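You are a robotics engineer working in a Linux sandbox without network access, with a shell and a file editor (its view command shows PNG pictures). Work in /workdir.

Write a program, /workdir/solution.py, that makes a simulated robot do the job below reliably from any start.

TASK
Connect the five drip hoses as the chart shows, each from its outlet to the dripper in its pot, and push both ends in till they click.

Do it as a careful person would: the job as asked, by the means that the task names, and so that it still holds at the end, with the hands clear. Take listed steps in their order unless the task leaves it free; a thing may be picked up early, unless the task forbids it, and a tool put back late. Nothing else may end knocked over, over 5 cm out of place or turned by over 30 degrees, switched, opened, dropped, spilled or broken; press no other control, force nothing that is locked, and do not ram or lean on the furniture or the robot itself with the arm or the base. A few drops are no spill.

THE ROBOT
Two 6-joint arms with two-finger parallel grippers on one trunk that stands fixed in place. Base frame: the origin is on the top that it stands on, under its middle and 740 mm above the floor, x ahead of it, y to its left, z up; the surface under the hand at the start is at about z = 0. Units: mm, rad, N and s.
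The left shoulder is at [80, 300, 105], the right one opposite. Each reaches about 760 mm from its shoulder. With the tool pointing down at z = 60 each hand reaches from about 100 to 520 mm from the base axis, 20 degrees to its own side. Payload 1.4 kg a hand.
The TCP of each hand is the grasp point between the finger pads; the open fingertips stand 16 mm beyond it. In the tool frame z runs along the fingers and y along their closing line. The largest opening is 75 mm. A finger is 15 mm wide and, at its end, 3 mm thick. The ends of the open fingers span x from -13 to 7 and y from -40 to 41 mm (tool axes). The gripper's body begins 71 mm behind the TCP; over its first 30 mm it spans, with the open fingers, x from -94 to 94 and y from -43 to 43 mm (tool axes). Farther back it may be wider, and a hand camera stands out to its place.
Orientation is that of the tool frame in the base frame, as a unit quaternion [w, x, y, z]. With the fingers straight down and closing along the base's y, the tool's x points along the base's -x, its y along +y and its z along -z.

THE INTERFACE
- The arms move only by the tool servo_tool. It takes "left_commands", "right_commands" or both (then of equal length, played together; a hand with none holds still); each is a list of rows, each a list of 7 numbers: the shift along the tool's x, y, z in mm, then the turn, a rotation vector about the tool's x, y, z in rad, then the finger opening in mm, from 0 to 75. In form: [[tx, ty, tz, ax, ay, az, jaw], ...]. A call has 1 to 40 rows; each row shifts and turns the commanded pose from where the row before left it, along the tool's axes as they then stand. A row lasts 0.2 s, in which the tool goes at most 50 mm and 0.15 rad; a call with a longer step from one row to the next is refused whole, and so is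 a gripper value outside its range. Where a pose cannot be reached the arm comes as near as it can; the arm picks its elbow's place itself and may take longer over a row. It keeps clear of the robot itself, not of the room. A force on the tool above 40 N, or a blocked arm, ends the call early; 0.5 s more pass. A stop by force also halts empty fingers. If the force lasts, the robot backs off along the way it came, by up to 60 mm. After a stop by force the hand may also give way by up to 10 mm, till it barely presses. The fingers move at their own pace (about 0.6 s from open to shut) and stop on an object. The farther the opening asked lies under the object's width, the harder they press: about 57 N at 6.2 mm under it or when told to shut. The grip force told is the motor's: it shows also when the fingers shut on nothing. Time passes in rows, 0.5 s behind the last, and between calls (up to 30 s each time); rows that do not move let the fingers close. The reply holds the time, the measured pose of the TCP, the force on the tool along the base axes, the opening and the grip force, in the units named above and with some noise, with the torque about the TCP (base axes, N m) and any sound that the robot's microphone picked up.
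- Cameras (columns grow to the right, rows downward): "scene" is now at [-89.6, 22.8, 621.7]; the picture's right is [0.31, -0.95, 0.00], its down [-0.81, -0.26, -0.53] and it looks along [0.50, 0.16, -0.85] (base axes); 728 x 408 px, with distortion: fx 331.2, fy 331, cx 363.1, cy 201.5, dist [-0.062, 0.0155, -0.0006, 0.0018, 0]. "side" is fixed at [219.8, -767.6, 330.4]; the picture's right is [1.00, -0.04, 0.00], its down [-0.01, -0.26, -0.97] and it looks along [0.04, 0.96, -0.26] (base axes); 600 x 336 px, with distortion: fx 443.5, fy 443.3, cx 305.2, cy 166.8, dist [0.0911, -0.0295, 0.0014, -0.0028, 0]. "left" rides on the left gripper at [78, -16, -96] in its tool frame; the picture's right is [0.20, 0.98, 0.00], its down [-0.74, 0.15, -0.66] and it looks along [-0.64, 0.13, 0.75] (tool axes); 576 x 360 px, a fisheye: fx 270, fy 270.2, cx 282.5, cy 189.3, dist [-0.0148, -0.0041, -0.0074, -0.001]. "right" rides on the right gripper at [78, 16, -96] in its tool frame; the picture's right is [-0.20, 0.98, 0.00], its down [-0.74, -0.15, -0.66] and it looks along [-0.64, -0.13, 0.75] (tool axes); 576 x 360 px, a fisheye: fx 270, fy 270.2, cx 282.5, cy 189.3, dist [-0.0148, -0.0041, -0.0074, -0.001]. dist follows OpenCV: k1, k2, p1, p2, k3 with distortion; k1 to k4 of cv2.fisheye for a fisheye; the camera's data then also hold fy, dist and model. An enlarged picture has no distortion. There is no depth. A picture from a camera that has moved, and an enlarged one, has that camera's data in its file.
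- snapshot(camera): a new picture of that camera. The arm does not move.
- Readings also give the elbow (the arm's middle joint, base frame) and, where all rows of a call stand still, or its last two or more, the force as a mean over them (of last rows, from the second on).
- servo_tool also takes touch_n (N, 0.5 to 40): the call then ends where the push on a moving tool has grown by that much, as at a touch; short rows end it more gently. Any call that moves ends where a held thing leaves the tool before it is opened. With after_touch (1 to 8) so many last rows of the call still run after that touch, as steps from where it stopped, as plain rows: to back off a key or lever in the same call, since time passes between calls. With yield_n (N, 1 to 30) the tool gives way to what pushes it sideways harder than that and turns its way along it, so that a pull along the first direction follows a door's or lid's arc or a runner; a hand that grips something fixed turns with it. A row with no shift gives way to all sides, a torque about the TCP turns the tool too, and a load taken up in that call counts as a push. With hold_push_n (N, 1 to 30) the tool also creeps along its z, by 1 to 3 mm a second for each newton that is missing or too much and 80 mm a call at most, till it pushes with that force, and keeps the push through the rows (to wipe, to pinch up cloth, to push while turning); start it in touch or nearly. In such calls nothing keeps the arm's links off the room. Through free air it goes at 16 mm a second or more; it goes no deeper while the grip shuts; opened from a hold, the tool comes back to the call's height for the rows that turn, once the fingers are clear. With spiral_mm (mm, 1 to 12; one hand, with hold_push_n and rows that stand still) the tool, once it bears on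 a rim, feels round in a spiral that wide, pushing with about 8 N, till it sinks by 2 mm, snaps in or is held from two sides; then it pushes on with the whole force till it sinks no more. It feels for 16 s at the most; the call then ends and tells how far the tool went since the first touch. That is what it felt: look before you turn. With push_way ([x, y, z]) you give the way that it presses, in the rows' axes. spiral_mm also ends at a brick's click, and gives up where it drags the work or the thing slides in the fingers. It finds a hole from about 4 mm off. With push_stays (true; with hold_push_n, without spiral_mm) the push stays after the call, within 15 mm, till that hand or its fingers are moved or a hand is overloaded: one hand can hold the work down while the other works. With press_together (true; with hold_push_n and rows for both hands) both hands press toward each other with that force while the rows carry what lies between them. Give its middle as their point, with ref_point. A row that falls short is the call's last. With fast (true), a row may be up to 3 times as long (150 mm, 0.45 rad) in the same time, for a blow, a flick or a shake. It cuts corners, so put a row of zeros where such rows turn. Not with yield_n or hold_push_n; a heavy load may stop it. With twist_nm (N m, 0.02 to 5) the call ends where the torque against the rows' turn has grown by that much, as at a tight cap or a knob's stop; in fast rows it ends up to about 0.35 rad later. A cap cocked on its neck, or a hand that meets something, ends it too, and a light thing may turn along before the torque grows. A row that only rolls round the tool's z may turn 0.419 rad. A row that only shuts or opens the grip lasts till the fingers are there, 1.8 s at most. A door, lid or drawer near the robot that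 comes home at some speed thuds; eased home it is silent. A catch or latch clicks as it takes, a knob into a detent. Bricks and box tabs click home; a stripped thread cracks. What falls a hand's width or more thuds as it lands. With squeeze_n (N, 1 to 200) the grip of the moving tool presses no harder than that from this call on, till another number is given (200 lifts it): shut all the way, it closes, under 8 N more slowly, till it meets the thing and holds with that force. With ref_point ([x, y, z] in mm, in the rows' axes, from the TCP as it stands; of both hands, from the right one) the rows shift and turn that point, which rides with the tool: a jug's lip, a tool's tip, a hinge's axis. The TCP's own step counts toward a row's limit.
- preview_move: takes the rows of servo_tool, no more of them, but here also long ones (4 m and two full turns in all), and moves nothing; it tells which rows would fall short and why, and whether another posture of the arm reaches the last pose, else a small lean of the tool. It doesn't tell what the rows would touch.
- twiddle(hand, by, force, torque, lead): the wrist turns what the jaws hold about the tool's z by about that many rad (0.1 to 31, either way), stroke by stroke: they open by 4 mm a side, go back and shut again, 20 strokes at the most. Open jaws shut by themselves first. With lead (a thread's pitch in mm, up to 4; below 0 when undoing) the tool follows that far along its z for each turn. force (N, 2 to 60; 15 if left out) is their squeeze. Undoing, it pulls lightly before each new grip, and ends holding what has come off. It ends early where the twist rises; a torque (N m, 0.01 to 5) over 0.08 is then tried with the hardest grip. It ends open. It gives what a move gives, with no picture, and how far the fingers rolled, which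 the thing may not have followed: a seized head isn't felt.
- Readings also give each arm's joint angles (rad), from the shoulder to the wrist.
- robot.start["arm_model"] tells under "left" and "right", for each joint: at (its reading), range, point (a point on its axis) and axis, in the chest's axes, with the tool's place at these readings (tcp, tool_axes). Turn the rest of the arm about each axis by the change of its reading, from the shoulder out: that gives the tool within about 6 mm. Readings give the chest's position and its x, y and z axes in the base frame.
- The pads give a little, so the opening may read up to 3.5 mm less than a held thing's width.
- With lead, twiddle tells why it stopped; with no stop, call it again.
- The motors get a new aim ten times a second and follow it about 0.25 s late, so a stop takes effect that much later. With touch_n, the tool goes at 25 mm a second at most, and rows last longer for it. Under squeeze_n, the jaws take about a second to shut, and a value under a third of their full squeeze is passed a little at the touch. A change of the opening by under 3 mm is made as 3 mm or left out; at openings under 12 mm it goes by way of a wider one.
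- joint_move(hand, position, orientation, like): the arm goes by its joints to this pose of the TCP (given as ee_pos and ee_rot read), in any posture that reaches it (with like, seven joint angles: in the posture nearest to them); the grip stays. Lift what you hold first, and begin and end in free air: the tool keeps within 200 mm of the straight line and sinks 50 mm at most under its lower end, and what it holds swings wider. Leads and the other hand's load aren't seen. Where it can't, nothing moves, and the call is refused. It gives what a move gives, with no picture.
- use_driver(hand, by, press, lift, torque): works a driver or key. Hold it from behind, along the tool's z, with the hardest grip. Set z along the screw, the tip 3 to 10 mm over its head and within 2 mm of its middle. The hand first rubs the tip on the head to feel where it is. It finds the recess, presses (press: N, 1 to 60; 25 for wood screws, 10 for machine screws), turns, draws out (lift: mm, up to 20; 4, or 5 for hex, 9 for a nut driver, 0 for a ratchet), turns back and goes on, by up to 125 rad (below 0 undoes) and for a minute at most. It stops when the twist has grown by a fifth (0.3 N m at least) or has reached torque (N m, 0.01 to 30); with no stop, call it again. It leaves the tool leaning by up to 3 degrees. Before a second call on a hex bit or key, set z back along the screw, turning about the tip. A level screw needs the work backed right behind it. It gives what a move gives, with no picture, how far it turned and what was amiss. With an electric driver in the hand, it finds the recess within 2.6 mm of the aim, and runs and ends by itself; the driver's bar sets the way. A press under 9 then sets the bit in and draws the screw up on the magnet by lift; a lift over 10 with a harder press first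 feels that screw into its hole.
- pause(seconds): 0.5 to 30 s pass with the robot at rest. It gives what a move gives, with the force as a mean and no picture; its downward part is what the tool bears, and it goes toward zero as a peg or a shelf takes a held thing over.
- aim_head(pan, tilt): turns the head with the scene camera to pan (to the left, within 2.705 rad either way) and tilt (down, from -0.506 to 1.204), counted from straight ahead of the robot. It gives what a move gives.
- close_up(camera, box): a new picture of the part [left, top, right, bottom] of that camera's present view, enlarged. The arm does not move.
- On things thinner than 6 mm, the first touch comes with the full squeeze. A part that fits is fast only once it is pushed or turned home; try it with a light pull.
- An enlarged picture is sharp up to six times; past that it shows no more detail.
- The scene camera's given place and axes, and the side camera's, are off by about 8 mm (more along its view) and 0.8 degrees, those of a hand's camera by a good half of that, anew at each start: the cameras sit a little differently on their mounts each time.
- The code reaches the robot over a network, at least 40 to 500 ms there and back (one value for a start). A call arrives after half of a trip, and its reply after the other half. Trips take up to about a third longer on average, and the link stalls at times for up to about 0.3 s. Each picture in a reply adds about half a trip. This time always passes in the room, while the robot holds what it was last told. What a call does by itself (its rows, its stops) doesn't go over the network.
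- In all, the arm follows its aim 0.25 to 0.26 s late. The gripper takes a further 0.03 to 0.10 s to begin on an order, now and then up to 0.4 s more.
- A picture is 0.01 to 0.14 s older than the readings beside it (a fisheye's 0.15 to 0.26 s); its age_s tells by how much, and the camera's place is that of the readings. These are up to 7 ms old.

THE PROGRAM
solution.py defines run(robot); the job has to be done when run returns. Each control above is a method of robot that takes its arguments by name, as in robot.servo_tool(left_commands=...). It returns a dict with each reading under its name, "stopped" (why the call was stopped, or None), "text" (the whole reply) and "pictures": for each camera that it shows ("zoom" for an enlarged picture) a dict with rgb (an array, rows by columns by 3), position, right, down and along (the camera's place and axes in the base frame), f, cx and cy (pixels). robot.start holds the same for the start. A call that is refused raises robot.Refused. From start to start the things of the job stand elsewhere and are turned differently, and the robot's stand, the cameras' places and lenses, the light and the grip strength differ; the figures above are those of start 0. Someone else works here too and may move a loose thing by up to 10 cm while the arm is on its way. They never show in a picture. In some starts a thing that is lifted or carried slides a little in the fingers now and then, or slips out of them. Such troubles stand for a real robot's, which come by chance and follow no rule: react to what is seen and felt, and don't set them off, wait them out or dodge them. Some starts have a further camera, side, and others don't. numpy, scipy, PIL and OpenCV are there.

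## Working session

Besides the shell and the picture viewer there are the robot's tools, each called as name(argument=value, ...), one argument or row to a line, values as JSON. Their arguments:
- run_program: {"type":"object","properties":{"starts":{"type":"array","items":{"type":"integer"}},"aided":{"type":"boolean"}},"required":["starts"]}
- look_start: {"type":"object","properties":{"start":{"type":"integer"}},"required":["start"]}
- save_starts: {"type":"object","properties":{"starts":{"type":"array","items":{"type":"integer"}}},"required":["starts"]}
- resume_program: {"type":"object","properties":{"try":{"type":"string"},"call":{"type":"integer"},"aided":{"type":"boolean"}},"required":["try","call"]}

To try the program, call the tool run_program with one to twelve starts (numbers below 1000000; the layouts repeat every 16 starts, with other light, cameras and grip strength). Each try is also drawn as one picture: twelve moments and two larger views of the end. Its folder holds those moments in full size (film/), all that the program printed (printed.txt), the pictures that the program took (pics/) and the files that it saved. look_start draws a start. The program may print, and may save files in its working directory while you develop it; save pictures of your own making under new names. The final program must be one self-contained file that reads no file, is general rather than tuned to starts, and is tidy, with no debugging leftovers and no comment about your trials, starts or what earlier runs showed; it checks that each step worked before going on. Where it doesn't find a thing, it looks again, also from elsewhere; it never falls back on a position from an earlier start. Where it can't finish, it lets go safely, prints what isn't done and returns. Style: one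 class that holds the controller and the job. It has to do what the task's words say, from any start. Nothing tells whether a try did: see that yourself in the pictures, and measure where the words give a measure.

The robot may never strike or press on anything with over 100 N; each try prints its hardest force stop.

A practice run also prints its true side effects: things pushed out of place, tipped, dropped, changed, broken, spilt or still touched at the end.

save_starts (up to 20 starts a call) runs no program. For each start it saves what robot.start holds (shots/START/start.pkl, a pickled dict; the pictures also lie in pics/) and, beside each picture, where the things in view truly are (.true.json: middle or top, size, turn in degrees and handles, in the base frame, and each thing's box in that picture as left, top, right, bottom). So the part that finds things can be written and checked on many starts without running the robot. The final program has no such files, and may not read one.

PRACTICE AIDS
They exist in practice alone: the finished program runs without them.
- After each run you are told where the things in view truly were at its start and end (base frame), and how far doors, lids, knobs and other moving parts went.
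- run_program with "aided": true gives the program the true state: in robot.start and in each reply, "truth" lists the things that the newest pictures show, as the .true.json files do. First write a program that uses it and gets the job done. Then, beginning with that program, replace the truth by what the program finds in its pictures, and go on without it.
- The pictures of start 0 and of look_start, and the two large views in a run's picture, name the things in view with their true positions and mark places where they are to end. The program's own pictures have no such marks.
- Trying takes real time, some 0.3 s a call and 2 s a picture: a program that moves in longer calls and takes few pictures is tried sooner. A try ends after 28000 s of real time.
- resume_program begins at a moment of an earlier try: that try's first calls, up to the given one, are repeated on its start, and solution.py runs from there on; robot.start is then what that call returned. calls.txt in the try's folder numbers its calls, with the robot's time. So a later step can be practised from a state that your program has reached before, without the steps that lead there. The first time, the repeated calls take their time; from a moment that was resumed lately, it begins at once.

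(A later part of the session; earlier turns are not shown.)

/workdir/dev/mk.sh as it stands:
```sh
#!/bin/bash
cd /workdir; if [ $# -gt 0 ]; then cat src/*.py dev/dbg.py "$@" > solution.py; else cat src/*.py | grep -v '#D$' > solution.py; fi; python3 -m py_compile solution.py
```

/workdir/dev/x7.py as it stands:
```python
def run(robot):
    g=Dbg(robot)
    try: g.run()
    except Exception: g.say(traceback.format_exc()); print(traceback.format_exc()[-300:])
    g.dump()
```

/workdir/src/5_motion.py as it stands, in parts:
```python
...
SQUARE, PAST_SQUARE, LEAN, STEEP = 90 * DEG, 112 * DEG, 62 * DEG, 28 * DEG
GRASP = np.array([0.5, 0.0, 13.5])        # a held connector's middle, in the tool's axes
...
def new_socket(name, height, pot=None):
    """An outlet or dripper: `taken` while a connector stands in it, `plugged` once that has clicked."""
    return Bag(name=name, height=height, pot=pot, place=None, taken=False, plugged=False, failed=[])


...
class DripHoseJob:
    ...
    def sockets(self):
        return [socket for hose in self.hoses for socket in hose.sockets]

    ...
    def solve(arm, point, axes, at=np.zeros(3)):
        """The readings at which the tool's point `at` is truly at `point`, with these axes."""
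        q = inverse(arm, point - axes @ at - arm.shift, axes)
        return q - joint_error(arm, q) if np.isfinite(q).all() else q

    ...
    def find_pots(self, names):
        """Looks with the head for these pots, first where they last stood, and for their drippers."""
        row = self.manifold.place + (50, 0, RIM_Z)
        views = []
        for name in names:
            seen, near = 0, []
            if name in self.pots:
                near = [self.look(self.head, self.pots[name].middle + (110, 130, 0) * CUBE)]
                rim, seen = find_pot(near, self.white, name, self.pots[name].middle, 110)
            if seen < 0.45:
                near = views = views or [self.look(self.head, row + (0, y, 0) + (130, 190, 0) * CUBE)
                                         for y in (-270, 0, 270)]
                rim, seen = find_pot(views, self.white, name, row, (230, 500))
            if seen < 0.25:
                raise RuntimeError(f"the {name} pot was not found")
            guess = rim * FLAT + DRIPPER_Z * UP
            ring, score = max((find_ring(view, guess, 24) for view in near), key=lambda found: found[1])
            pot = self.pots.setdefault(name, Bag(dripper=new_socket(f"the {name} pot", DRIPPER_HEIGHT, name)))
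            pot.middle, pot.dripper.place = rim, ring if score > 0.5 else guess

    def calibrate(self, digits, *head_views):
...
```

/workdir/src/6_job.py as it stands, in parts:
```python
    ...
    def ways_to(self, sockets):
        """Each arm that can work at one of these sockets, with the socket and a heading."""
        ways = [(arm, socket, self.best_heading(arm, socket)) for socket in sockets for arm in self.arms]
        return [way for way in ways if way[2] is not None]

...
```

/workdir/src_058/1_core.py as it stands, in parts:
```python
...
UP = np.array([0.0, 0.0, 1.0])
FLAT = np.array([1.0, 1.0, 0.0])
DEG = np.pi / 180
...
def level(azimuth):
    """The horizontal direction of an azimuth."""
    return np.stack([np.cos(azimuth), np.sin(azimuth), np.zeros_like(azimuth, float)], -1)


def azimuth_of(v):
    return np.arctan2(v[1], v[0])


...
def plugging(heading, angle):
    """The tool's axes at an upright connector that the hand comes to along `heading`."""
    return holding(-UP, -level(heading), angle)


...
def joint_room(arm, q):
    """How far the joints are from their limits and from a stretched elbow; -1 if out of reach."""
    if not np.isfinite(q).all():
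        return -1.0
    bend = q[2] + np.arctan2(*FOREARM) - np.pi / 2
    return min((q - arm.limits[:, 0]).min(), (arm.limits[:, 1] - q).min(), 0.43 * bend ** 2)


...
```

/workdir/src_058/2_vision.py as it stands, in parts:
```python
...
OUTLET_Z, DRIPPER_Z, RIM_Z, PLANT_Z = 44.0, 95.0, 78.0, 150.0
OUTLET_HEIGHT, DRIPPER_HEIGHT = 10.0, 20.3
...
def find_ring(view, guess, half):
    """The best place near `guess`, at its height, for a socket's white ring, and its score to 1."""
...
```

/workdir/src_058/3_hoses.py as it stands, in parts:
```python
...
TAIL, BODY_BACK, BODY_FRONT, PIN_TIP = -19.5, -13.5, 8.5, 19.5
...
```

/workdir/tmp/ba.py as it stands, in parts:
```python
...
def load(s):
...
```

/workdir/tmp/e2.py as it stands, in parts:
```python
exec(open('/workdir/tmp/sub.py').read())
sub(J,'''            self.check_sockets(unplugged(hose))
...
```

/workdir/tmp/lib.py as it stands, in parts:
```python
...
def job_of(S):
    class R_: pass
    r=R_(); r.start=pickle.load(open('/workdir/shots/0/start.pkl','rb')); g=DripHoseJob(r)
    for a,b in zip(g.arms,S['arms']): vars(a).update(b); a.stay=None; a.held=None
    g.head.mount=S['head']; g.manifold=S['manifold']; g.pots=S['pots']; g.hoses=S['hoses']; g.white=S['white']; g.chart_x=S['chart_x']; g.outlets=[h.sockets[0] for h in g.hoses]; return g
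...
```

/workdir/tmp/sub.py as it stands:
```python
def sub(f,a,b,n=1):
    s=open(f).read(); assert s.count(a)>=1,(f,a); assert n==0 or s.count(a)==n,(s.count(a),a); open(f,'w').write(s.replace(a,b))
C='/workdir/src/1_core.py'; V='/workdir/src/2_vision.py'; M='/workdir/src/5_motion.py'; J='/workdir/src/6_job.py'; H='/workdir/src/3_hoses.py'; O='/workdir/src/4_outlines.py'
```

View /workdir/tmp/a.png

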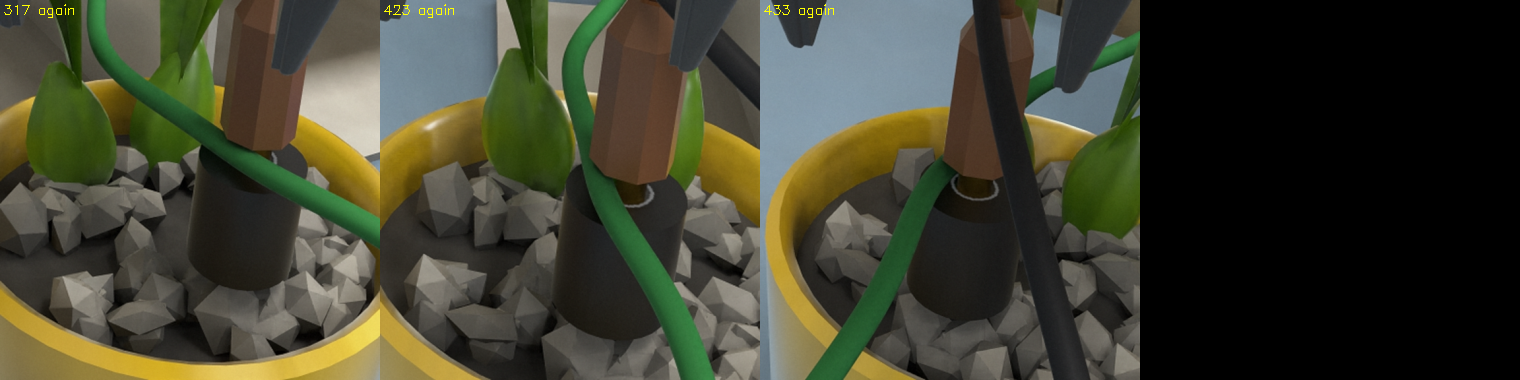

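```bash
cd /workdir && cat > tmp/e3.py <<'E'
exec(open('/workdir/tmp/sub.py').read())
sub(M,'''            guess = rim * FLAT + DRIPPER_Z * UP
            ring, score = max((find_ring(view, guess, 24) for view in near), key=lambda found: found[1])
            pot = self.pots.setdefault(name, Bag(dripper=new_socket(f"the {name} pot", DRIPPER_HEIGHT, name)))
            pot.middle, pot.dripper.place = rim, ring if score > 0.5 else guess
''','''            if name not in self.pots:
                self.pots[name] = Bag(middle=rim, dripper=new_socket(f"the {name} pot", DRIPPER_HEIGHT, name))
                self.pots[name].dripper.place = rim * FLAT + DRIPPER_Z * UP
            pot = self.pots[name]
            guess = (pot.dripper.place + rim - pot.middle) * FLAT + DRIPPER_Z * UP
            ring, score = max((find_ring(view, guess, 24) for view in near), key=lambda found: found[1])
            pot.middle, pot.dripper.place = rim, ring if score > 0.5 and not pot.dripper.taken else guess
''')
E
python3 tmp/e3.py && dev/mk.sh dev/x7.py && cat src/2_vision.py
```

```text
# The things of the job.
POT_HUES = {"red": 356, "orange": 22, "yellow": 45, "blue": 215, "purple": 275}
CHART_BARS = {"green": (0.22, 0.56, 0.32), "black": (0.22, 0.22, 0.24), "white": (1.0, 1.0, 1.0),
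              "brown": (0.55, 0.37, 0.28), "grey": (0.68, 0.69, 0.74)}         # as parts of white
PITCH = 50.0
DIGIT_PITCH, DIGIT_Z, DIGIT_AHEAD = 49.5, 18.0, 21.0     # on the slope before the outlets
OUTLET_Z, DRIPPER_Z, RIM_Z, PLANT_Z = 44.0, 95.0, 78.0, 150.0
OUTLET_HEIGHT, DRIPPER_HEIGHT = 10.0, 20.3
POT_RADIUS, SOCKET_RADIUS, RING_RADIUS = 46.0, 9.5, 3.9


def view_of(picture):
    """A picture with its camera's data, as the functions below take it."""
    u, _, vt = np.linalg.svd(np.column_stack([picture[k] for k in ("right", "down", "along")]))
    return Bag(rgb=np.asarray(picture["rgb"], np.float32), axes=u @ vt,
               place=np.array(picture["position"], float),
               focal=np.array([picture["f"], picture.get("fy", picture["f"])]),
               centre=np.array([picture["cx"], picture["cy"]]),
               dist=picture.get("dist"), fisheye=picture.get("model") == "fisheye")


def placed(view, place, axes):
    return Bag(**{**vars(view), "place": place, "axes": axes})


def through_lens(view, xy):
    """Where the lens puts what an ideal camera of its kind would show at xy."""
    if view.dist is None:
        return xy
    x, y, k = xy[..., 0], xy[..., 1], view.dist
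    r2 = x * x + y * y
    if view.fisheye:
        r2 = np.minimum(r2, 1.7)
        return xy * (1 + r2 * (k[0] + r2 * (k[1] + r2 * (k[2] + r2 * k[3]))))[..., None]
    gain = 1 + r2 * (k[0] + r2 * (k[1] + r2 * k[4]))
    return np.stack([x * gain + 2 * k[2] * x * y + k[3] * (r2 + 2 * x * x),
                     y * gain + 2 * k[3] * x * y + k[2] * (r2 + 2 * y * y)], -1)


def project(view, points):
    seen = (np.asarray(points, float) - view.place) @ view.axes
    if view.fisheye:
        xy = unit(seen[..., :2]) * np.arctan2(length(seen[..., :2]), seen[..., 2])[..., None]
    else:
        xy = seen[..., :2] / np.maximum(seen[..., 2:], 1.0)
    return through_lens(view, xy) * view.focal + view.centre


def on_level(view, pixels, z):
    """The points at height z that these pixels show."""
    bent = (np.asarray(pixels, float) - view.centre) / view.focal
    xy = bent.copy()
    for _ in range(10):
        xy += bent - through_lens(view, xy)
    off = length(xy)[..., None]
    rays = np.concatenate([unit(xy) * np.sin(off), np.cos(off)] if view.fisheye
                          else [xy, np.ones_like(off)], -1) @ view.axes.T
    return view.place + rays * ((z - view.place[2]) / rays[..., 2])[..., None]


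def sample(image, pixels):
    """The image at these pixels, which come as rows by columns by 2; zero outside of it."""
    return cv2.remap(image, np.asarray(pixels, np.float32), None, cv2.INTER_LINEAR)


def blur(image, sigma):
    return cv2.GaussianBlur(image, (0, 0), sigma)


def disc(diameter):
    return cv2.getStructuringElement(cv2.MORPH_ELLIPSE, (int(diameter) | 1,) * 2)


def grid_round(middle, half, step):
    """Points of the level plane through `middle`: x grows with the row, y with the column."""
    half = np.broadcast_to(half, 2)
    x, y = (np.arange(-h, h + step / 2, step) for h in half)
    return middle + np.stack(np.meshgrid(x, y, [0.0], indexing="ij"), -1)[:, :, 0]


def peak_of(scores):
    return np.unravel_index(np.argmax(scores), scores.shape)


def white_of(rgb):
    soft = blur(rgb, 1.2)
    pale = soft.min(-1)
    return soft[pale >= np.percentile(pale, 98)].mean(0)


def pot_colour_masks(rgb, white):
    """For each pot colour, the pixels that have it."""
    hue, saturation, value = cv2.split(cv2.cvtColor(blur(rgb, 0.7) / white, cv2.COLOR_RGB2HSV))
    off = np.abs((hue[..., None] - list(POT_HUES.values()) + 180) % 360 - 180)
    vivid = (saturation > 0.4) & (value > 0.3) & (off.min(-1) < 22)
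    least = {"blue": 0.55, "yellow": 0.6, "orange": 0.6}
    return {name: vivid & (off.argmin(-1) == i) & (saturation > least.get(name, 0))
            for i, name in enumerate(POT_HUES)}


def blobs(mask, least, widest):
    """Each blob's window in the picture, its mask there, and the mask of a band round it."""
    count, labels, stats, _ = cv2.connectedComponentsWithStats(mask.astype(np.uint8))
    for i, (left, top, width, height, area) in enumerate(stats[1:], 1):
        inside = min(left, top, mask.shape[1] - left - width, mask.shape[0] - top - height) > 4
        if inside and area >= least and max(width, height) <= widest:
            window = np.s_[top - 5:top + height + 5, left - 5:left + width + 5]
            blob = (labels[window] == i).astype(np.uint8)
            yield window, blob > 0, cv2.dilate(blob, disc(9)) > cv2.dilate(blob, disc(5))


def middle_of(window, weights):
    rows, columns = np.mgrid[window]
    return np.array([(weights * columns).sum(), (weights * rows).sum()]) / weights.sum()


def digit_spots(view):
    """The middles of white marks on black, as the manifold's digits are."""
    pale = blur(view.rgb, 0.6).min(-1)
    ground = cv2.morphologyEx(pale, cv2.MORPH_OPEN, disc(21))
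    spots = []
    for window, blob, band in blobs((pale > 1.7 * ground + 15) & (ground < 100), 10, 70):
        bright, dark = np.percentile(pale[window][blob], 80), np.percentile(pale[window][band], 90)
        red, _, blue = np.median(view.rgb[window][band], 0)
        if bright > 100 and dark < 0.55 * bright and red < 1.6 * blue + 10:        # not a ring on brass
            near = cv2.dilate(blob.astype(np.uint8), disc(5))
            spots.append(middle_of(window, near * np.maximum(pale[window] - dark, 0)))
    return np.reshape(spots, (-1, 2))


def icon_spots(view):
    """The middle of each pot icon of the chart that is in full view, by its colour."""
    white = white_of(view.rgb)
    pale = (view.rgb / white).min(-1)
    spots = {}
    for name, mask in pot_colour_masks(view.rgb, white).items():
        mask = cv2.morphologyEx(mask.astype(np.uint8), cv2.MORPH_OPEN, disc(5))
        found = [(blob.sum(), *middle_of(window, blob)) for window, blob, band in blobs(mask, 40, 90)
                 if np.percentile(pale[window][band], 15) > 0.65 and blob.mean() > 0.2]
        if found:
            spots[name] = np.array(max(found)[1:])
    return spots


def read_chart(view):
    """The hose and the pot colour of each line of the chart from the top down, or None."""
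    icons = icon_spots(view)
    if len(icons) < len(POT_HUES):
        return None
    pots = sorted(icons, key=lambda name: icons[name][1])
    pitches = np.gradient([icons[name][1] for name in pots])
    misfit = []
    for name, pitch in zip(pots, pitches):
        window = np.stack(np.meshgrid(np.linspace(-1.4, -0.9, 9), np.linspace(0, 0.45, 24)), -1)
        strip = sample(view.rgb, icons[name] + pitch * window).mean(1)
        paper = np.percentile(strip, 85, axis=0)
        bar = min((np.median(strip[i:i + 9], 0) for i in range(16)), key=np.sum) / paper
        misfit.append(length(bar - np.array(list(CHART_BARS.values()))))
    order = min(itertools.permutations(range(len(pots))),
                key=lambda order: np.array(misfit)[range(len(pots)), order].sum())
    if max(row[i] for row, i in zip(misfit, order)) > 0.35:
        return None
    return [(list(CHART_BARS)[i], pot) for i, pot in zip(order, pots)]


def digit_row(view):
    """The places of the manifold's five digits from left to right, or None."""
    spots = on_level(view, digit_spots(view), DIGIT_Z)
    rows = []
    for first, last in itertools.permutations(spots, 2):
        if first[1] > last[1] and abs(length(last - first) - 4 * PITCH) < 14:
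            gaps = length(np.linspace(first, last, 5)[:, None] - spots)
            if gaps.min(1).max() < 5:
                rows.append((gaps.min(1).sum(), spots[gaps.argmin(1)]))
    return min(rows, key=lambda row: row[0])[1] if rows else None


def match_digits(expected, spots, gate):
    """Pairs of digit number and pixel: within `gate`, or without one by the whole row's pattern."""
    if not len(spots):
        return []
    offsets = spots[None] - expected[:, None]
    if gate is None:
        gate = 0.35 * length(np.diff(expected, axis=0)).min()
        shift = min(offsets[2], key=lambda shift: length(offsets - shift).min(1).max())
        offsets = offsets - shift
        if length(offsets).min(1).max() > gate:
            return []
    return [(i, spots[gaps.argmin()]) for i, gaps in enumerate(length(offsets)) if gaps.min() <= gate]


def finger_tips(view, expected, behind):
    """The pixels of the two dark fingertips, which point from `behind` to about `expected`."""
    grey = blur(view.rgb.max(-1), 1.0)
    dark = (grey < 0.62 * np.percentile(grey, 70)).astype(np.uint8)
    _, labels = cv2.connectedComponents(cv2.morphologyEx(dark, cv2.MORPH_OPEN, disc(5)))
    tips = []
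    for tip, root in zip(expected, behind):
        pixels = np.argwhere(labels)[:, ::-1]
        if not len(pixels):
            return None
        column, row = pixels[length(pixels - root).argmin()]
        pixels = np.argwhere(labels == labels[row, column])[:, ::-1]
        pixels = pixels[length(pixels - tip) < 1.5 * length(tip - root)]
        ahead = pixels @ unit(tip - root)
        tips.append(pixels[ahead > ahead.max() - 3].mean(0))
    return np.array(tips)


def find_pot(views, white, name, middle, half):
    """The middle of that pot's rim and how much of the rim is seen, in a region of the table."""
    step = 2.0
    grid = grid_round(middle * FLAT + RIM_Z * UP, half, step)
    masks = [sample(pot_colour_masks(view.rgb, white)[name].astype(np.float32), project(view, grid))
             for view in views]
    radius = length(grid_round(np.zeros(3), POT_RADIUS + 8, step))
    rim, soil = np.abs(radius - POT_RADIUS + 2.5) < 2, radius < POT_RADIUS - 20
    scores = cv2.filter2D(np.max(masks, 0), -1, rim / rim.sum() - soil / soil.sum())
    return grid[peak_of(scores)], scores.max()


def find_ring(view, guess, half):
    """The best place near `guess`, at its height, for a socket's white ring, and its score to 1."""
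    step = 0.4
    grid = grid_round(guess, half + 8, step)
    pale = blur(sample(np.log(view.rgb.min(-1) + 20), project(view, grid)), 0.8)
    size = pale.shape[::-1]

    def at(offset):
        return cv2.warpAffine(pale, np.float32([[1, 0, -offset[1] / step], [0, 1, -offset[0] / step]]),
                              size, borderMode=cv2.BORDER_REPLICATE)

    scores = 0
    for out in level(np.arange(16) * np.pi / 8):
        ridge = at(out * RING_RADIUS) - np.maximum(at(out * 1.6), at(out * 6.6))
        scores = scores + np.clip(ridge / 0.25, -1, 1) / 16
    scores[length(grid - guess) > half] = -1
    return grid[peak_of(scores)], scores.max()
```

```bash
cd /workdir && sed -n 60,145p src/1_core.py; cat src/3_hoses.py src/4_outlines.py
```

```text
    z = unit(z)
    x = unit(x - z * (x @ z))
    return np.column_stack([x, np.cross(z, x), z])


def holding(pin, front, angle):
    """The tool's axes when a pin points along `pin`, at `angle` to the fingers.

    The hand and its camera lie toward `front`, which is square to the pin.
    """
    return axes_from(np.cos(angle) * pin - np.sin(angle) * front,
                     np.sin(angle) * pin + np.cos(angle) * front)


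def picking(azimuth, angle):
    """The tool's axes over a lying connector whose pin points to `azimuth`."""
    return holding(level(azimuth), UP, angle)


def plugging(heading, angle):
    """The tool's axes at an upright connector that the hand comes to along `heading`."""
    return holding(-UP, -level(heading), angle)


def forward(arm, q):
    """The tool's place and axes, and a point on and the direction of each joint's axis."""
    steps = [(0, 0, 0), (SHOULDER[0], 0, SHOULDER[1]), (0, 0, UPPER_ARM),
             (FOREARM[0], 0, FOREARM[1]), (0, 0, -WRIST), (0, 0, 0)]
    own = np.array([(0, 0, -arm.side), (0, 1, 0), (0, 1, 0), (0, 1, 0),
                    (arm.side, 0, 0), (0, 0, arm.side)], float)
    angles = q - np.array([0, 0, 1, 1, 1, 0]) * np.pi / 2
    place, axes, points, directions = arm.base, np.eye(3), [], []
    for step, axis, angle in zip(steps, own, angles):
        place = place + axes @ step
        points.append(place)
        directions.append(axes @ axis)
        axes = axes @ turn(axis * angle)
    axes = axes * [-1, 1, -1]
    return place - axes @ WRIST_IN_TOOL, axes, np.array(points), np.array(directions)


def inverse(arm, place, axes):
    """The joint angles for a pose of the tool; not finite where it is out of reach."""
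    wrist = place + axes @ WRIST_IN_TOOL - arm.base
    swing = azimuth_of(wrist)
    m = turn(-swing * UP) @ (axes * [-1, 1, -1])
    pitch, yaw = np.arctan2(m[0, 2], m[2, 2]), -np.arcsin(np.clip(m[1, 2], -1, 1))
    out = np.hypot(*wrist[:2]) - SHOULDER[0] + WRIST * np.sin(pitch)
    up = wrist[2] - SHOULDER[1] + WRIST * np.cos(pitch)
    forearm = np.hypot(*FOREARM)
    cosine = (out ** 2 + up ** 2 - UPPER_ARM ** 2 - forearm ** 2) / (2 * UPPER_ARM * forearm)
    if abs(cosine) > 1:
        return np.full(6, np.nan)
    bend = np.arccos(cosine)
    lift = np.arctan2(out, up) - np.arctan2(forearm * np.sin(bend), UPPER_ARM + forearm * cosine)
    elbow = bend - np.arctan2(*FOREARM) + np.pi / 2
    return np.array([-arm.side * swing, lift, elbow, pitch - lift - elbow + np.pi,
                     arm.side * yaw + np.pi / 2, arm.side * np.arctan2(m[1, 0], m[1, 1])])


def joint_room(arm, q):
    """How far the joints are from their limits and from a stretched elbow; -1 if out of reach."""
    if not np.isfinite(q).all():
        return -1.0
    bend = q[2] + np.arctan2(*FOREARM) - np.pi / 2
    return min((q - arm.limits[:, 0]).min(), (arm.limits[:, 1] - q).min(), 0.43 * bend ** 2)


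def joint_load(arm, q, force, at):
    """The joints' torques for a force at a point that is given in the tool's axes."""
    place, axes, points, directions = forward(arm, q)
    return np.cross(directions, place + axes @ at - points) @ force


def joint_error(arm, q):
    """By how much the joints truly stand off their readings: a bias, and a sag under the hand."""
    moment = joint_load(arm, q, -UP, np.array([-30.0, 0.0, -100.0])) / 100
    return arm.bias + arm.sag * moment


def truly(arm, q):
    """What `forward` gives, for where the arm truly is at these readings."""
    place, axes, points, directions = forward(arm, q + joint_error(arm, q))
    return place + arm.shift, axes, points + arm.shift, directions


# Bounds on how a colour differs from the table's: in log red over blue, log green, log brightness.
TINTS = {"green": ((-0.3, 0.55), (0.2, 9), (-9, 0.2)),
         "black": ((0.02, 0.45), (-0.2, 0.16), (-9, -0.38)),
         "white": ((0.1, 0.5), (-0.15, 0.15), (0.15, 9)),
         "brown": ((0.45, 9), (-0.3, 0.09), (-9, 0.1)),
         "grey": ((0.09, 0.42), (-0.15, 0.15), (-0.36, 0.17)),
         "brass": ((0.55, 9), (0.1, 9), (-9, 9))}
# A connector along its pin, from its middle: the hose's start, the body's two ends, the pin's tip.
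TAIL, BODY_BACK, BODY_FRONT, PIN_TIP = -19.5, -13.5, 8.5, 19.5
BODY_RADIUS, PIN_RADIUS, HOSE_WIDTH, HOSE_LENGTH = 6.0, 3.0, 5.0, 416.0
SURE = 0.74                               # the score from which a connector or piece is beyond doubt


def tint_maps(view, grid, bodies=()):
    """For each hose colour and for brass, how surely each point of a 1 mm grid has it.

    What lies behind the convex `bodies`, each given by its corners, is left out.
    """
    rgb = view.rgb.copy()
    for corners in bodies:
        if ((corners - view.place) @ view.axes[:, 2]).min() > 20:
            cv2.fillConvexPoly(rgb, cv2.convexHull(np.int32(project(view, corners))), (0, 0, 0))
    rgb = sample(rgb, project(view, grid))
    tints = np.log(rgb + 6) @ np.float32([[1, -0.5, 1 / 3], [0, 1, 1 / 3], [-1, -0.5, 1 / 3]])
    seen = cv2.erode((rgb.min(-1) > 0).astype(np.uint8), disc(3)) > 0
    if seen.sum() < 100:
        return {name: np.zeros(seen.shape, np.float32) for name in TINTS}
    table = np.median(tints[seen & (tints[..., 0] <= np.percentile(tints[seen, 0], 40))], 0)
    for _ in range(3):
        bare = np.float32(seen & (abs(tints - table) < (0.07, 0.06, 0.35)).all(-1))
        table = (blur(tints * bare[..., None], 14) + 0.01 * table) / (blur(bare, 14) + 0.01)[..., None]
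    tints = blur(tints - table, 0.6)
    maps = {}
    for name, bounds in TINTS.items():
        low, high = np.transpose(bounds)
        inside = (np.minimum(tints - low, high - tints) / (0.08, 0.08, 0.14)).min(-1)
        maps[name] = np.float32(seen * np.clip(inside + 0.5, 0, 1))
    return maps


def laid_on(image, x, y, azimuth, along, across):
    """An image of a 1 mm grid at points along and across each of several poses, a row for each."""
    x, y, azimuth = (np.reshape(value, (-1, 1)) for value in (x, y, azimuth))
    along, across = np.ravel(along), np.ravel(across)
    rows = x + along * np.cos(azimuth) - across * np.sin(azimuth)
    columns = y + along * np.sin(azimuth) + across * np.cos(azimuth)
    return sample(image, np.dstack([columns, rows]))


def end_stencil():
    """Points along and across a lying connector, and weights for its colour and for brass there."""
    along, across = np.meshgrid(np.arange(-30, 24, 1.5), np.arange(-11, 11.1, 1.375))
    off = abs(across)

    def share(first, last, inner, outer):
        mask = (along > first) & (along < last) & (off >= inner) & (off < outer)
        return mask / mask.sum()

    own = (0.35 * share(BODY_BACK, BODY_FRONT, 0, 3.5) + 0.35 * share(BODY_BACK, BODY_FRONT, 3.5, 6)
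           + 0.1 * share(-30, BODY_BACK, 0, 2.5) - 0.5 * share(-22, BODY_FRONT, 7.5, 12)
           - 0.3 * share(BODY_FRONT + 1, 24, 0, 8) - 0.1 * share(-30, TAIL, 4, 8))
    brass = 0.4 * share(BODY_FRONT, PIN_TIP - 2, 0, 3) - 0.4 * share(BODY_FRONT, 24, 5, 9)
    used = (own != 0) | (brass != 0)
    return along[used], across[used], own[used], brass[used]


def find_ends(maps, grid, colour):
    """The lying connectors of that colour, the surest first: middle, the pin's azimuth, score."""
    along, across, *weights = end_stencil()

    def best(poses):
        poses = np.array(list(itertools.product(*poses)))
        body, pin = (laid_on(maps[name], *poses.T, along, across) @ weight
                     for name, weight in zip((colour, "brass"), weights))
        scores = body + pin - 2 * np.maximum(0.12 - pin, 0)
        return (*poses[scores.argmax()], scores.max())

    thick = blur(maps[colour], 3.5) - 0.7 * blur(maps[colour], 9)
    near_brass = cv2.dilate(blur(maps["brass"], 2.5), disc(49)) > 0.1
    spots = np.argwhere((thick >= cv2.dilate(thick, disc(9))) & (thick > 0.22) & near_brass)
    ends = []
    for x, y in sorted(spots, key=lambda spot: -thick[tuple(spot)])[:40]:
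        azimuth, span = 0.0, np.pi
        for reach, count in ((7.5, 7), (2.0, 5), (0.6, 5)):
            steps = np.linspace(-reach, reach, count)
            x, y, azimuth, score = best((x + steps, y + steps, azimuth + np.linspace(-span, span, 25)))
            span = max(span / 12, 0.08)
        ends.append(Bag(middle=grid[0, 0] + (x, y, 0), azimuth=azimuth, score=score, colour=colour,
                        width=2 * BODY_RADIUS, run=HOSE_LENGTH))
    return distinct([end for end in ends if end.score > 0.6])


def distinct(ends):
    """The surest first, without those that are the same connector again."""
    kept = []
    for end in sorted(ends, key=lambda end: -end.score):
        if all(length(end.middle - other.middle) > 14 for other in kept):
            kept.append(end)
    return kept


def find_pieces(maps, grid, colour):
    """Straight pieces of that hose, about a centimetre apart: middle and azimuth."""
    alone = maps[colour] - 0.5 * np.max([maps[name] for name in maps if name != colour], 0)
    fine = blur(maps[colour], 1.2)
    spots = np.argwhere((fine > 0.5) & (blur(maps[colour], 5) < 0.62 * fine))
    spots = spots[np.unique(spots // 10, axis=0, return_index=True)[1]]
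    core = np.meshgrid(np.arange(-14, 15, 2), (-0.6, 0.6))
    flanks = np.meshgrid(np.arange(-14, 15, 2), (-6, -4, 4, 6))
    asides, azimuths = np.meshgrid(np.arange(-4, 4.1, 0.67), np.arange(36) * np.pi / 36)
    pieces = []
    for spot in spots:
        x, y = spot[0] - asides * np.sin(azimuths), spot[1] + asides * np.cos(azimuths)
        scores = (laid_on(alone, x, y, azimuths, *core).mean(1)
                  - laid_on(maps[colour], x, y, azimuths, *flanks).mean(1))
        i = scores.argmax()
        if scores[i] > 0.5:
            pieces.append(Bag(middle=grid[0, 0] + (x.flat[i], y.flat[i], 0), azimuth=azimuths.flat[i],
                              score=scores[i], colour=colour, width=HOSE_WIDTH, run=0.0))
    return pieces


def traced(pieces, start):
    """The pieces in their order along the hose from `start`, turned that way, each with its `run`."""
    chain, place, run = [], start, 0.0
    while pieces:
        piece = min(pieces, key=lambda piece: length(piece.middle - place))
        way = piece.middle - place
        if chain and length(way) > 80:
            break
        place, run = piece.middle, run + length(way)
        piece.azimuth, piece.run = piece.azimuth + np.pi * (level(piece.azimuth) @ way < 0), run
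        pieces = [other for other in pieces if length(other.middle - place) > 12]
        chain.append(piece)
    return chain


def covered(maps, grid, ends):
    """For how many mm other hoses lie over the one with these ends, followed from the first."""
    own = maps[ends[0].colour]
    other = np.max([image for image in maps.values() if image is not own], 0)
    toll = (1 + 8 * blur(np.clip(1 - own + other, 0, 1), 1.0) + 20 * (1 - np.maximum(own, other))).ravel()
    width = own.shape[1]
    strides = {1: 1.0, width: 1.0, width - 1: 1.41, width + 1: 1.41}
    graph = diags([(toll[:-i] + toll[i:]) * size / 2 for i, size in strides.items()], list(strides))
    first, *path = (length(grid - end.middle).argmin() for end in ends)
    totals, before = dijkstra(graph, False, first, True, limit=4000)
    reach = np.minimum(length(grid - ends[0].middle).ravel(), HOSE_LENGTH - 20)
    path = path or [np.argmax(7 * reach - totals)]
    while before[path[-1]] >= 0:
        path.append(before[path[-1]])
    return int(((other - own).ravel()[path] > 0.5).sum())


def clutter(maps, grid, thing, behind, halo=("black", "grey")):
    """How many mm² of other things lie where the fingers come down beside a connector or piece.

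    Its own colour, and the tints of a `halo` of blur and shadow, count only farther out.
    """
    edge = thing.width / 2
    along, across = np.meshgrid(np.arange(-behind, 9), np.r_[-8:0, 1:9])
    pose = (*(thing.middle - grid[0, 0])[:2], thing.azimuth, along, across + np.sign(across) * (edge + 1.5))
    found = [laid_on(image, *pose) * (abs(across.ravel()) > 3 * (name in (thing.colour, *halo)))
             for name, image in maps.items()]
    return float((np.max(found, 0) > 0.6).sum())
def strokes(first, last, count):
    """A line as short strokes, each a pair of points."""
    points = np.linspace(first, last, count + 1)
    return np.stack([points[:-1], points[1:]], 1)


def socket_outline(eye, top, radius, height):
    """The strokes of an upright cylinder's edges as they show from `eye`."""
    toward = azimuth_of(eye - top)
    grazing = np.arccos(radius / length((eye - top) * FLAT))
    near = radius * level(toward + np.linspace(-grazing, grazing, 25))
    far = radius * level(toward + np.linspace(grazing, 2 * np.pi - grazing, 25))
    arcs = [np.stack([arc[:-1], arc[1:]], 1) for arc in (near, far, near - height * UP)]
    sides = [strokes(point - 0.5 * UP, point - (height - 0.5) * UP, 24) for point in near[[0, -1]]]
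    return top + np.concatenate(arcs + sides)


def pin_outline(eye, tip, pin):
    """The strokes of a connector's pin and of its body's front as they show from `eye`."""
    across = unit(np.cross(pin, eye - tip))
    toward = np.cross(across, pin)
    long, wide = PIN_TIP - BODY_FRONT, PIN_RADIUS
    lines = [((long - 0.5, wide, 0), (2.2, wide, 0), 14), ((1.8, wide - 0.1, 0), (0.2, wide - 0.9, 0), 3),
             ((0, 0, 0), (0, wide - 1.2, 0), 4), ((long, 0, 3), (long, 5.8, 3), 9),
             ((long + 0.3, 6.25, 0), (long + 3, 6.25, 0), 5)]
    half = np.concatenate([strokes(*line) for line in lines])
    return tip + np.concatenate([half, half * (1, -1, 1)]) @ np.array([-pin, across, toward])


def fit_outline(view, outline, spread):
    """The numbers, of about this spread, that lay `outline` on the picture's edges, and a score to 1.

    `outline` turns the numbers into strokes.
    """
    spread = np.array(spread, float)
    x, reach = np.zeros(len(spread)), 2.3 * spread
    for sigma, step in ((5.0, 6.0), (2.5, 2.2), (1.2, 0.8), (1.0, 0.3)):
        drawn = project(view, outline(x))
        middles, normals = drawn.mean(1), unit(drawn[:, 1] - drawn[:, 0]) @ [[0, 1], [-1, 0]]
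        effects = np.array([((project(view, outline(x + nudge)).mean(1) - middles) * normals).sum(1)
                            for nudge in np.diag(spread) / 10]) * 10 / spread[:, None]
        steps = step / np.percentile(abs(effects), 85, axis=1)
        ranges = [np.arange(-n, n + 1) * size for n, size in zip(np.round(reach / steps), steps)]
        changes = np.array(list(itertools.product(*ranges)))
        moves = changes @ effects
        offsets = np.arange(-abs(moves).max() - sigma, abs(moves).max() + sigma + 1, 0.5)
        profiles = sample(blur(view.rgb, sigma), middles[:, None] + offsets[:, None] * normals[:, None])
        rise = length(np.gradient(profiles, axis=1)) * 4 * sigma / (profiles.mean((1, 2))[:, None] + 30)
        edges = np.float32(rise / (rise + 0.2) * (profiles.min(-1) > 0))
        scores = edges[np.arange(len(edges)), np.int32((moves - offsets[0]) * 2 + 0.5)].mean(1)
        best = np.argmax(scores - 0.006 * (((x + changes) / spread) ** 2).sum(1))
        x, reach = x + changes[best], np.minimum(1.6 * steps, 2.3 * spread)
    return x, scores[best]


def fit_pin(view, tip, pin):
    """The shift of a held pin's tip, as its parts across and along the view, its direction, a score."""
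    ways = axes_from(tip - view.place, pin).T
    x, score = fit_outline(
        view, lambda x: pin_outline(view.place, tip + x[:3] @ ways, unit(pin + x[3] * ways[1])),
        (2.5, 1.0, 2.0, 0.04))
    return x[:2] @ ways[:2], x[2] * ways[2], unit(pin + x[3] * ways[1]), score


def fit_socket(view, top, height, slack=1.0):
    """The shift of a socket's top, as its parts across and along the view, and a score."""
    ways = axes_from(top - view.place, UP).T
    x, score = fit_outline(view, lambda x: socket_outline(view.place, top + x @ ways, SOCKET_RADIUS, height),
                           np.array([1.2, 1.2, 2.8]) * slack)
    return x[:2] @ ways[:2], x[2] * ways[2], score


def find_socket(view, guess, height):
    """The top of a socket that is within a centimetre of `guess`, seen from above, and a score."""
    rings = sorted((find_ring(view, guess + rise * UP, 13) for rise in (-8, -4, 0, 4, 8)),
                   key=lambda ring: -ring[1])
    starts = [view.place + unit(ring - view.place) * length(guess - view.place) for ring, _ in rings[:2]]
    fits = [(start, *fit_socket(view, start, height, 1.7)) for start in starts + [guess]]
    start, across, along, score = max(fits, key=lambda fit: fit[3])
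    return start + across + along, score
```

```bash
cd /workdir && cat tmp/lib.py tmp/t10.py
```

```text
import glob,json,pickle,sys,time
exec(compile(''.join(open(f).read() for f in sorted(glob.glob('/workdir/src/*.py'))),'SRC','exec'))
np.set_printoptions(precision=2,suppress=True,linewidth=170)
def lv(path):
    p=json.load(open(path[:-4]+'.json')); p['rgb']=cv2.imread(path)[...,::-1]; return view_of(p)
def bgr(v): return np.clip(getattr(v,'rgb',v),0,255).astype(np.uint8)[...,::-1].copy()
def mark(im,p,c=(0,0,255),s=9):
    for u in np.reshape(p,(-1,2)): cv2.drawMarker(im,tuple(int(round(x)) for x in u),c,0,s)
def sheet(ims,cols,out='/workdir/tmp/a.png',scale=1):
    h=max(i.shape[0] for i in ims); w=max(i.shape[1] for i in ims); M=np.zeros((-(-len(ims)//cols)*h,cols*w,3),np.uint8)
    for k,i in enumerate(ims): M[k//cols*h:,k%cols*w:][:i.shape[0],:i.shape[1]]=i
    cv2.imwrite(out,cv2.resize(M,None,fx=scale,fy=scale,interpolation=cv2.INTER_AREA if scale<1 else cv2.INTER_LINEAR))
import os
def load_run(d):
    S=pickle.load(open(d+'/state.pkl','rb'))
    fs=sorted([f for f in glob.glob(d+'/pics/*.png') if '/000_' not in f],key=lambda f:int(os.path.basename(f).split('_')[0]))
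    js=[json.load(open(f[:-4]+'.json')) for f in fs]; k=0
    for s in S['shots']:
        while not(np.allclose(js[k]['position'],s['raw']['place'],atol=.11) and abs(js[k]['f']-s['raw']['focal'][0])<.2 and abs(js[k]['cx']-s['raw']['centre'][0])<.2): k+=1
        s['file']=fs[k]; k+=1
    return S
def shot(S,n): return [s for s in S['shots'] if s['n']==n][0]
def sv(s): return Bag(**{**s['raw'],'place':s['place'],'axes':s['axes'],'rgb':cv2.imread(s['file'])[...,::-1].astype(np.float32)})
def job_of(S):
    class R_: pass
    r=R_(); r.start=pickle.load(open('/workdir/shots/0/start.pkl','rb')); g=DripHoseJob(r)
    for a,b in zip(g.arms,S['arms']): vars(a).update(b); a.stay=None; a.held=None
    g.head.mount=S['head']; g.manifold=S['manifold']; g.pots=S['pots']; g.hoses=S['hoses']; g.white=S['white']; g.chart_x=S['chart_x']; g.outlets=[h.sockets[0] for h in g.hoses]; return g
def true_ends(T):
    out=[]
    for t in T:
        if t['name'].endswith('connector'):
            col=t['name'].split()[0]; hs=[x for x in T if x['name']==col+' drip hose']; cc=np.array(t['centre'])
            if not hs: continue
            e=min(hs[0]['corners'],key=lambda k:np.linalg.norm(k-cc)); dd=unit((cc-e)*FLAT); a=np.radians(t['yaw'])
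            out.append((col,cc,max([level(a+k*np.pi/2) for k in range(4)],key=lambda v:v@dd)))
    return out
RUNS=['019_start4','020_start17','020_start18','020_start53','020_start90','020_start109','020_start126','022_start35','023_start71','023_start144','023_start156']
exec(open('/workdir/tmp/lib.py').read())
# plan offline from a run's table pictures (index of the first of the two halves)
for name in sys.argv[1].split(','):
    r=sorted(glob.glob('/workdir/runs/'+name+'*'))[-1]; S=load_run(r); g=job_of(S); g.say=lambda *a:print(*a) if len(sys.argv)>3 else 0
    L=[s for s in S['shots'] if s['tag']=='table' and s['zoom']]
    k=int(sys.argv[2])
    views=iter([sv(s) for s in L[k:][:2]]); g.look=lambda *a:next(views); g.park=lambda a:0; g.find_manifold=lambda:0; g.check_sockets=lambda s:0; g.find_pots=lambda n:0
    if k==1: g.place_manifold(digit_row(sv(L[0])))
    for h in g.hoses:
        h.misses=[]; h.laid=[]; h.is_clear=k!=1; h.setbacks=0; h.rank=0
        if k==1:
            for x in h.sockets: x.plugged=x.taken=False; x.failed=[]
            h.snag=g.manifold.place; h.draws=0
    sc=g.scan; g.scan=lambda closely=False: print('closely') if closely else sc()
    t=time.time(); step=g.next_step()
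    print(name,[(h.colour,h.rank,len(h.ends),h.snag is not None) for h in g.hoses],'%.1fs'%(time.time()-t),step and (step.hose.colour,step.arm.name,step.act.__name__,*(('PLUG', step.socket.name, step.thing and step.thing.middle, round(step.heading / DEG)) if hasattr(step, 'socket') else ('MOVE', step.thing.middle, step.thing.width, step.flip,step.place, round(step.azimuth / DEG)))))
```

```bash
cd /workdir && cat > tmp/t23.py <<'E'
exec(open('/workdir/tmp/lib.py').read())
import copy
seen={}
for r in sorted(glob.glob('/workdir/runs/0[56][0-9]_*')):
    k=int(r.split('start')[1])%16
    try: S=pickle.load(open(r+'/state.pkl','rb'))
    except Exception: continue
    if S['manifold'] is not None and len(S['pots'])==5: seen[k]=S
for k,S in sorted(seen.items()):
    m=S['manifold']; print(k,m.place[:2].round(),round(azimuth_of(m.axes[:,1])/DEG),'chart',round(S['chart_x']-m.place[0]),[tuple(np.int32(p.dripper.place-m.place)[:2].tolist()) for p in S['pots'].values()])
rng=np.random.default_rng(0); bad=0; N=0; single=0
for k,S in sorted(seen.items()):
    for x,y in ((305,-100),(305,100),(305,0),(450,-100),(450,0),(450,100),(380,100),(380,-100)):
        g=job_of(copy.deepcopy(S)); d=np.array([x,y,0])-g.manifold.place
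        g.manifold.place=g.manifold.place+d; g.chart_x+=d[0]
        for p in g.pots.values(): p.middle=p.middle+d
        for s in g.sockets(): s.place=s.place+d; s.failed=[]; s.taken=s.plugged=True
        for s in g.sockets():
            s.taken=False; w=g.ways_to([s]); s.taken=True; N+=1; single+=len(w)==1
            if not w: bad+=1; print('NO WAY',k,(x,y),s.name,s.place.round())
print(N,bad,single)
E
time python3 tmp/t23.py | head -70
```

```text
0 [371.  79.] -3 chart 175 [(13, 263), (72, -130), (73, 121), (81, 6), (20, -253)]
1 [420. -39.] -2 chart 164 [(37, 270), (66, -107), (72, 144), (64, 14), (58, -234)]
2 [323.  69.] -2 chart 180 [(43, 274), (61, -121), (84, 143), (70, 8), (74, -246)]
3 [424. -82.] 3 chart 170 [(26, 273), (76, -118), (76, 134), (76, 6), (32, -254)]
4 [427. -15.] 2 chart 172 [(22, 261), (71, -136), (74, 111), (74, -16), (30, -257)]
5 [437. -43.] -1 chart 175 [(19, 263), (66, -109), (71, 131), (66, 15), (9, -230)]
6 [418. -24.] 2 chart 183 [(22, 270), (75, -149), (86, 133), (73, 16), (18, -266)]
7 [407. -80.] -4 chart 189 [(54, 271), (80, -129), (94, 120), (77, -5), (5, -251)]
8 [421.  23.] 4 chart 182 [(-6, 268), (75, -141), (91, 120), (79, 5), (59, -260)]
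9 [415. -13.] 2 chart 183 [(38, 268), (71, -135), (86, 130), (77, -6), (34, -259)]
10 [320.  34.] 2 chart 176 [(-9, 271), (80, -134), (74, 109), (73, -7), (28, -263)]
11 [403.  79.] 0 chart 175 [(39, 257), (80, -112), (66, 134), (78, 12), (62, -254)]
12 [377.  76.] 1 chart 177 [(0, 260), (72, -120), (87, 120), (75, -5), (74, -243)]
13 [372. -18.] 2 chart 188 [(25, 245), (86, -127), (84, 106), (78, -8), (18, -253)]
14 [423.  26.] 0 chart 171 [(6, 256), (81, -121), (62, 115), (65, -3), (73, -260)]
15 [424.  34.] -1 chart 187 [(79, 247), (79, -134), (84, 134), (83, -1), (26, -265)]
NO WAY 0 (450, -100) the yellow pot [524.  22.  93.]
NO WAY 0 (450, 0) the blue pot [532.   7.  93.]
NO WAY 2 (450, 0) the blue pot [520.   9.  90.]
NO WAY 2 (450, 100) the orange pot [512. -21.  92.]
NO WAY 3 (450, 0) the blue pot [527.   6.  94.]
NO WAY 3 (450, 100) the orange pot [527. -18.  94.]
NO WAY 4 (450, 0) the blue pot [525. -17.  95.]
NO WAY 5 (450, 100) the orange pot [516. -10.  94.]
NO WAY 6 (450, -100) the yellow pot [537.  34.  91.]
NO WAY 6 (450, 0) the blue pot [523.  17.  93.]
NO WAY 7 (450, -100) the yellow pot [544.  20.  92.]
NO WAY 7 (450, 0) the blue pot [528.  -5.  93.]
NO WAY 7 (450, 100) the orange pot [531. -29.  93.]
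NO WAY 8 (450, -100) the yellow pot [542.  21.  91.]
NO WAY 8 (450, 0) the blue pot [530.   6.  92.]
NO WAY 9 (450, -100) the yellow pot [537.  31.  91.]
NO WAY 9 (450, 0) the blue pot [528.  -7.  92.]
NO WAY 10 (450, -100) the yellow pot [524.   9.  93.]
NO WAY 10 (450, 0) the blue pot [523.  -8.  92.]
NO WAY 10 (450, 100) the orange pot [530. -35.  92.]
NO WAY 11 (450, 0) the blue pot [528.  13.  94.]
NO WAY 11 (450, 100) the orange pot [531. -13.  94.]
NO WAY 12 (450, -100) the yellow pot [538.  20.  94.]
NO WAY 12 (450, 0) the blue pot [525.  -6.  93.]
NO WAY 12 (450, 100) the orange pot [523. -21.  93.]
NO WAY 13 (450, -100) the yellow pot [535.   6.  93.]
NO WAY 13 (450, 0) the blue pot [529.  -8.  92.]
NO WAY 13 (450, 100) the orange pot [536. -27.  92.]
NO WAY 14 (450, 0) the blue pot [516.  -4.  93.]
NO WAY 14 (450, 100) the orange pot [532. -21.  93.]
NO WAY 15 (450, -100) the yellow pot [534.  34.  92.]
NO WAY 15 (450, 0) the blue pot [534.  -2.  92.]
1280 32 566
real	1m36.323s
user	1m36.205s
sys	0m0.158s
```

```bash
cd /workdir && cat > tmp/t24.py <<'E'
exec(open('/workdir/tmp/lib.py').read())
import copy
for r in ('060_start309','060_start311','060_start312','058_start287'):
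    S=pickle.load(open(f'/workdir/runs/{r}/state.pkl','rb')); g=job_of(S); print(r)
    for arm in g.arms:
        out=[]
        for gap,back,angle in ((65,35,LEAN),(-7,0,LEAN),(-7,0,STEEP),(28,45,STEEP),(-7,0,36*DEG),(-7,0,42*DEG)):
            res=[]
            for margin in (0.08,0.03):
                best=(0,0)
                for hd in np.arange(-70,71,10)*DEG:
                    x=480
                    while x<640 and joint_room(arm,g.solve(arm,np.array([x,0,93+PIN_TIP+gap])-back*level(hd),plugging(hd,angle),GRASP))>margin: x+=3
                    best=max(best,(x,round(hd/DEG)))
                res.append(best)
            out.append(res)
        print(' ',arm.name,out)
E
python3 tmp/t24.py; grep -h '== .*PLUG the' runs/060*/log.txt | awk '{print $NF}' | sort -n | uniq -c | tr '\n' ' '
```

```text
060_start309
  left [[(642, 0), (642, 10)], [(642, 10), (642, 10)], [(516, -30), (525, -30)], [(543, -30), (555, -30)], [(564, -30), (573, -30)], [(597, -30), (606, -20)]]
  right [[(642, 60), (642, 60)], [(642, 60), (642, 60)], [(510, 40), (519, 40)], [(537, 40), (549, 30)], [(558, 30), (567, 30)], [(591, 30), (600, 30)]]
060_start311
  left [[(642, 0), (642, 0)], [(642, 0), (642, 10)], [(504, -30), (513, -30)], [(531, -30), (543, -30)], [(552, -30), (561, -30)], [(585, -30), (594, -20)]]
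  right [[(642, 60), (642, 60)], [(642, 60), (642, 70)], [(513, 40), (522, 40)], [(540, 40), (552, 30)], [(561, 40), (570, 40)], [(597, 30), (606, 30)]]
060_start312
  left [[(642, 0), (642, 10)], [(642, 10), (642, 10)], [(507, -30), (519, -30)], [(537, -30), (549, -30)], [(555, -30), (567, -30)], [(591, -30), (600, -20)]]
  right [[(642, 60), (642, 60)], [(642, 60), (642, 70)], [(513, 40), (522, 40)], [(540, 40), (552, 30)], [(561, 30), (570, 40)], [(594, 30), (606, 30)]]
058_start287
  left [[(642, 0), (642, 10)], [(642, 10), (642, 10)], [(510, -30), (522, -30)], [(540, -30), (549, -30)], [(558, -30), (567, -20)], [(594, -30), (603, -30)]]
  right [[(642, 60), (642, 60)], [(642, 60), (642, 60)], [(513, 40), (525, 30)], [(543, 30), (552, 40)], [(561, 30), (570, 40)], [(594, 30), (606, 30)]]
      3 -40       4 -30       2 -20      23 -10       1 0      24 10       2 20       4 30 
```

```bash
cd /workdir && cat > dev/x16.py <<'E'
STEEP=38*DEG
E
dev/mk.sh dev/x16.py dev/x7.py
```

```text
(no output)
```

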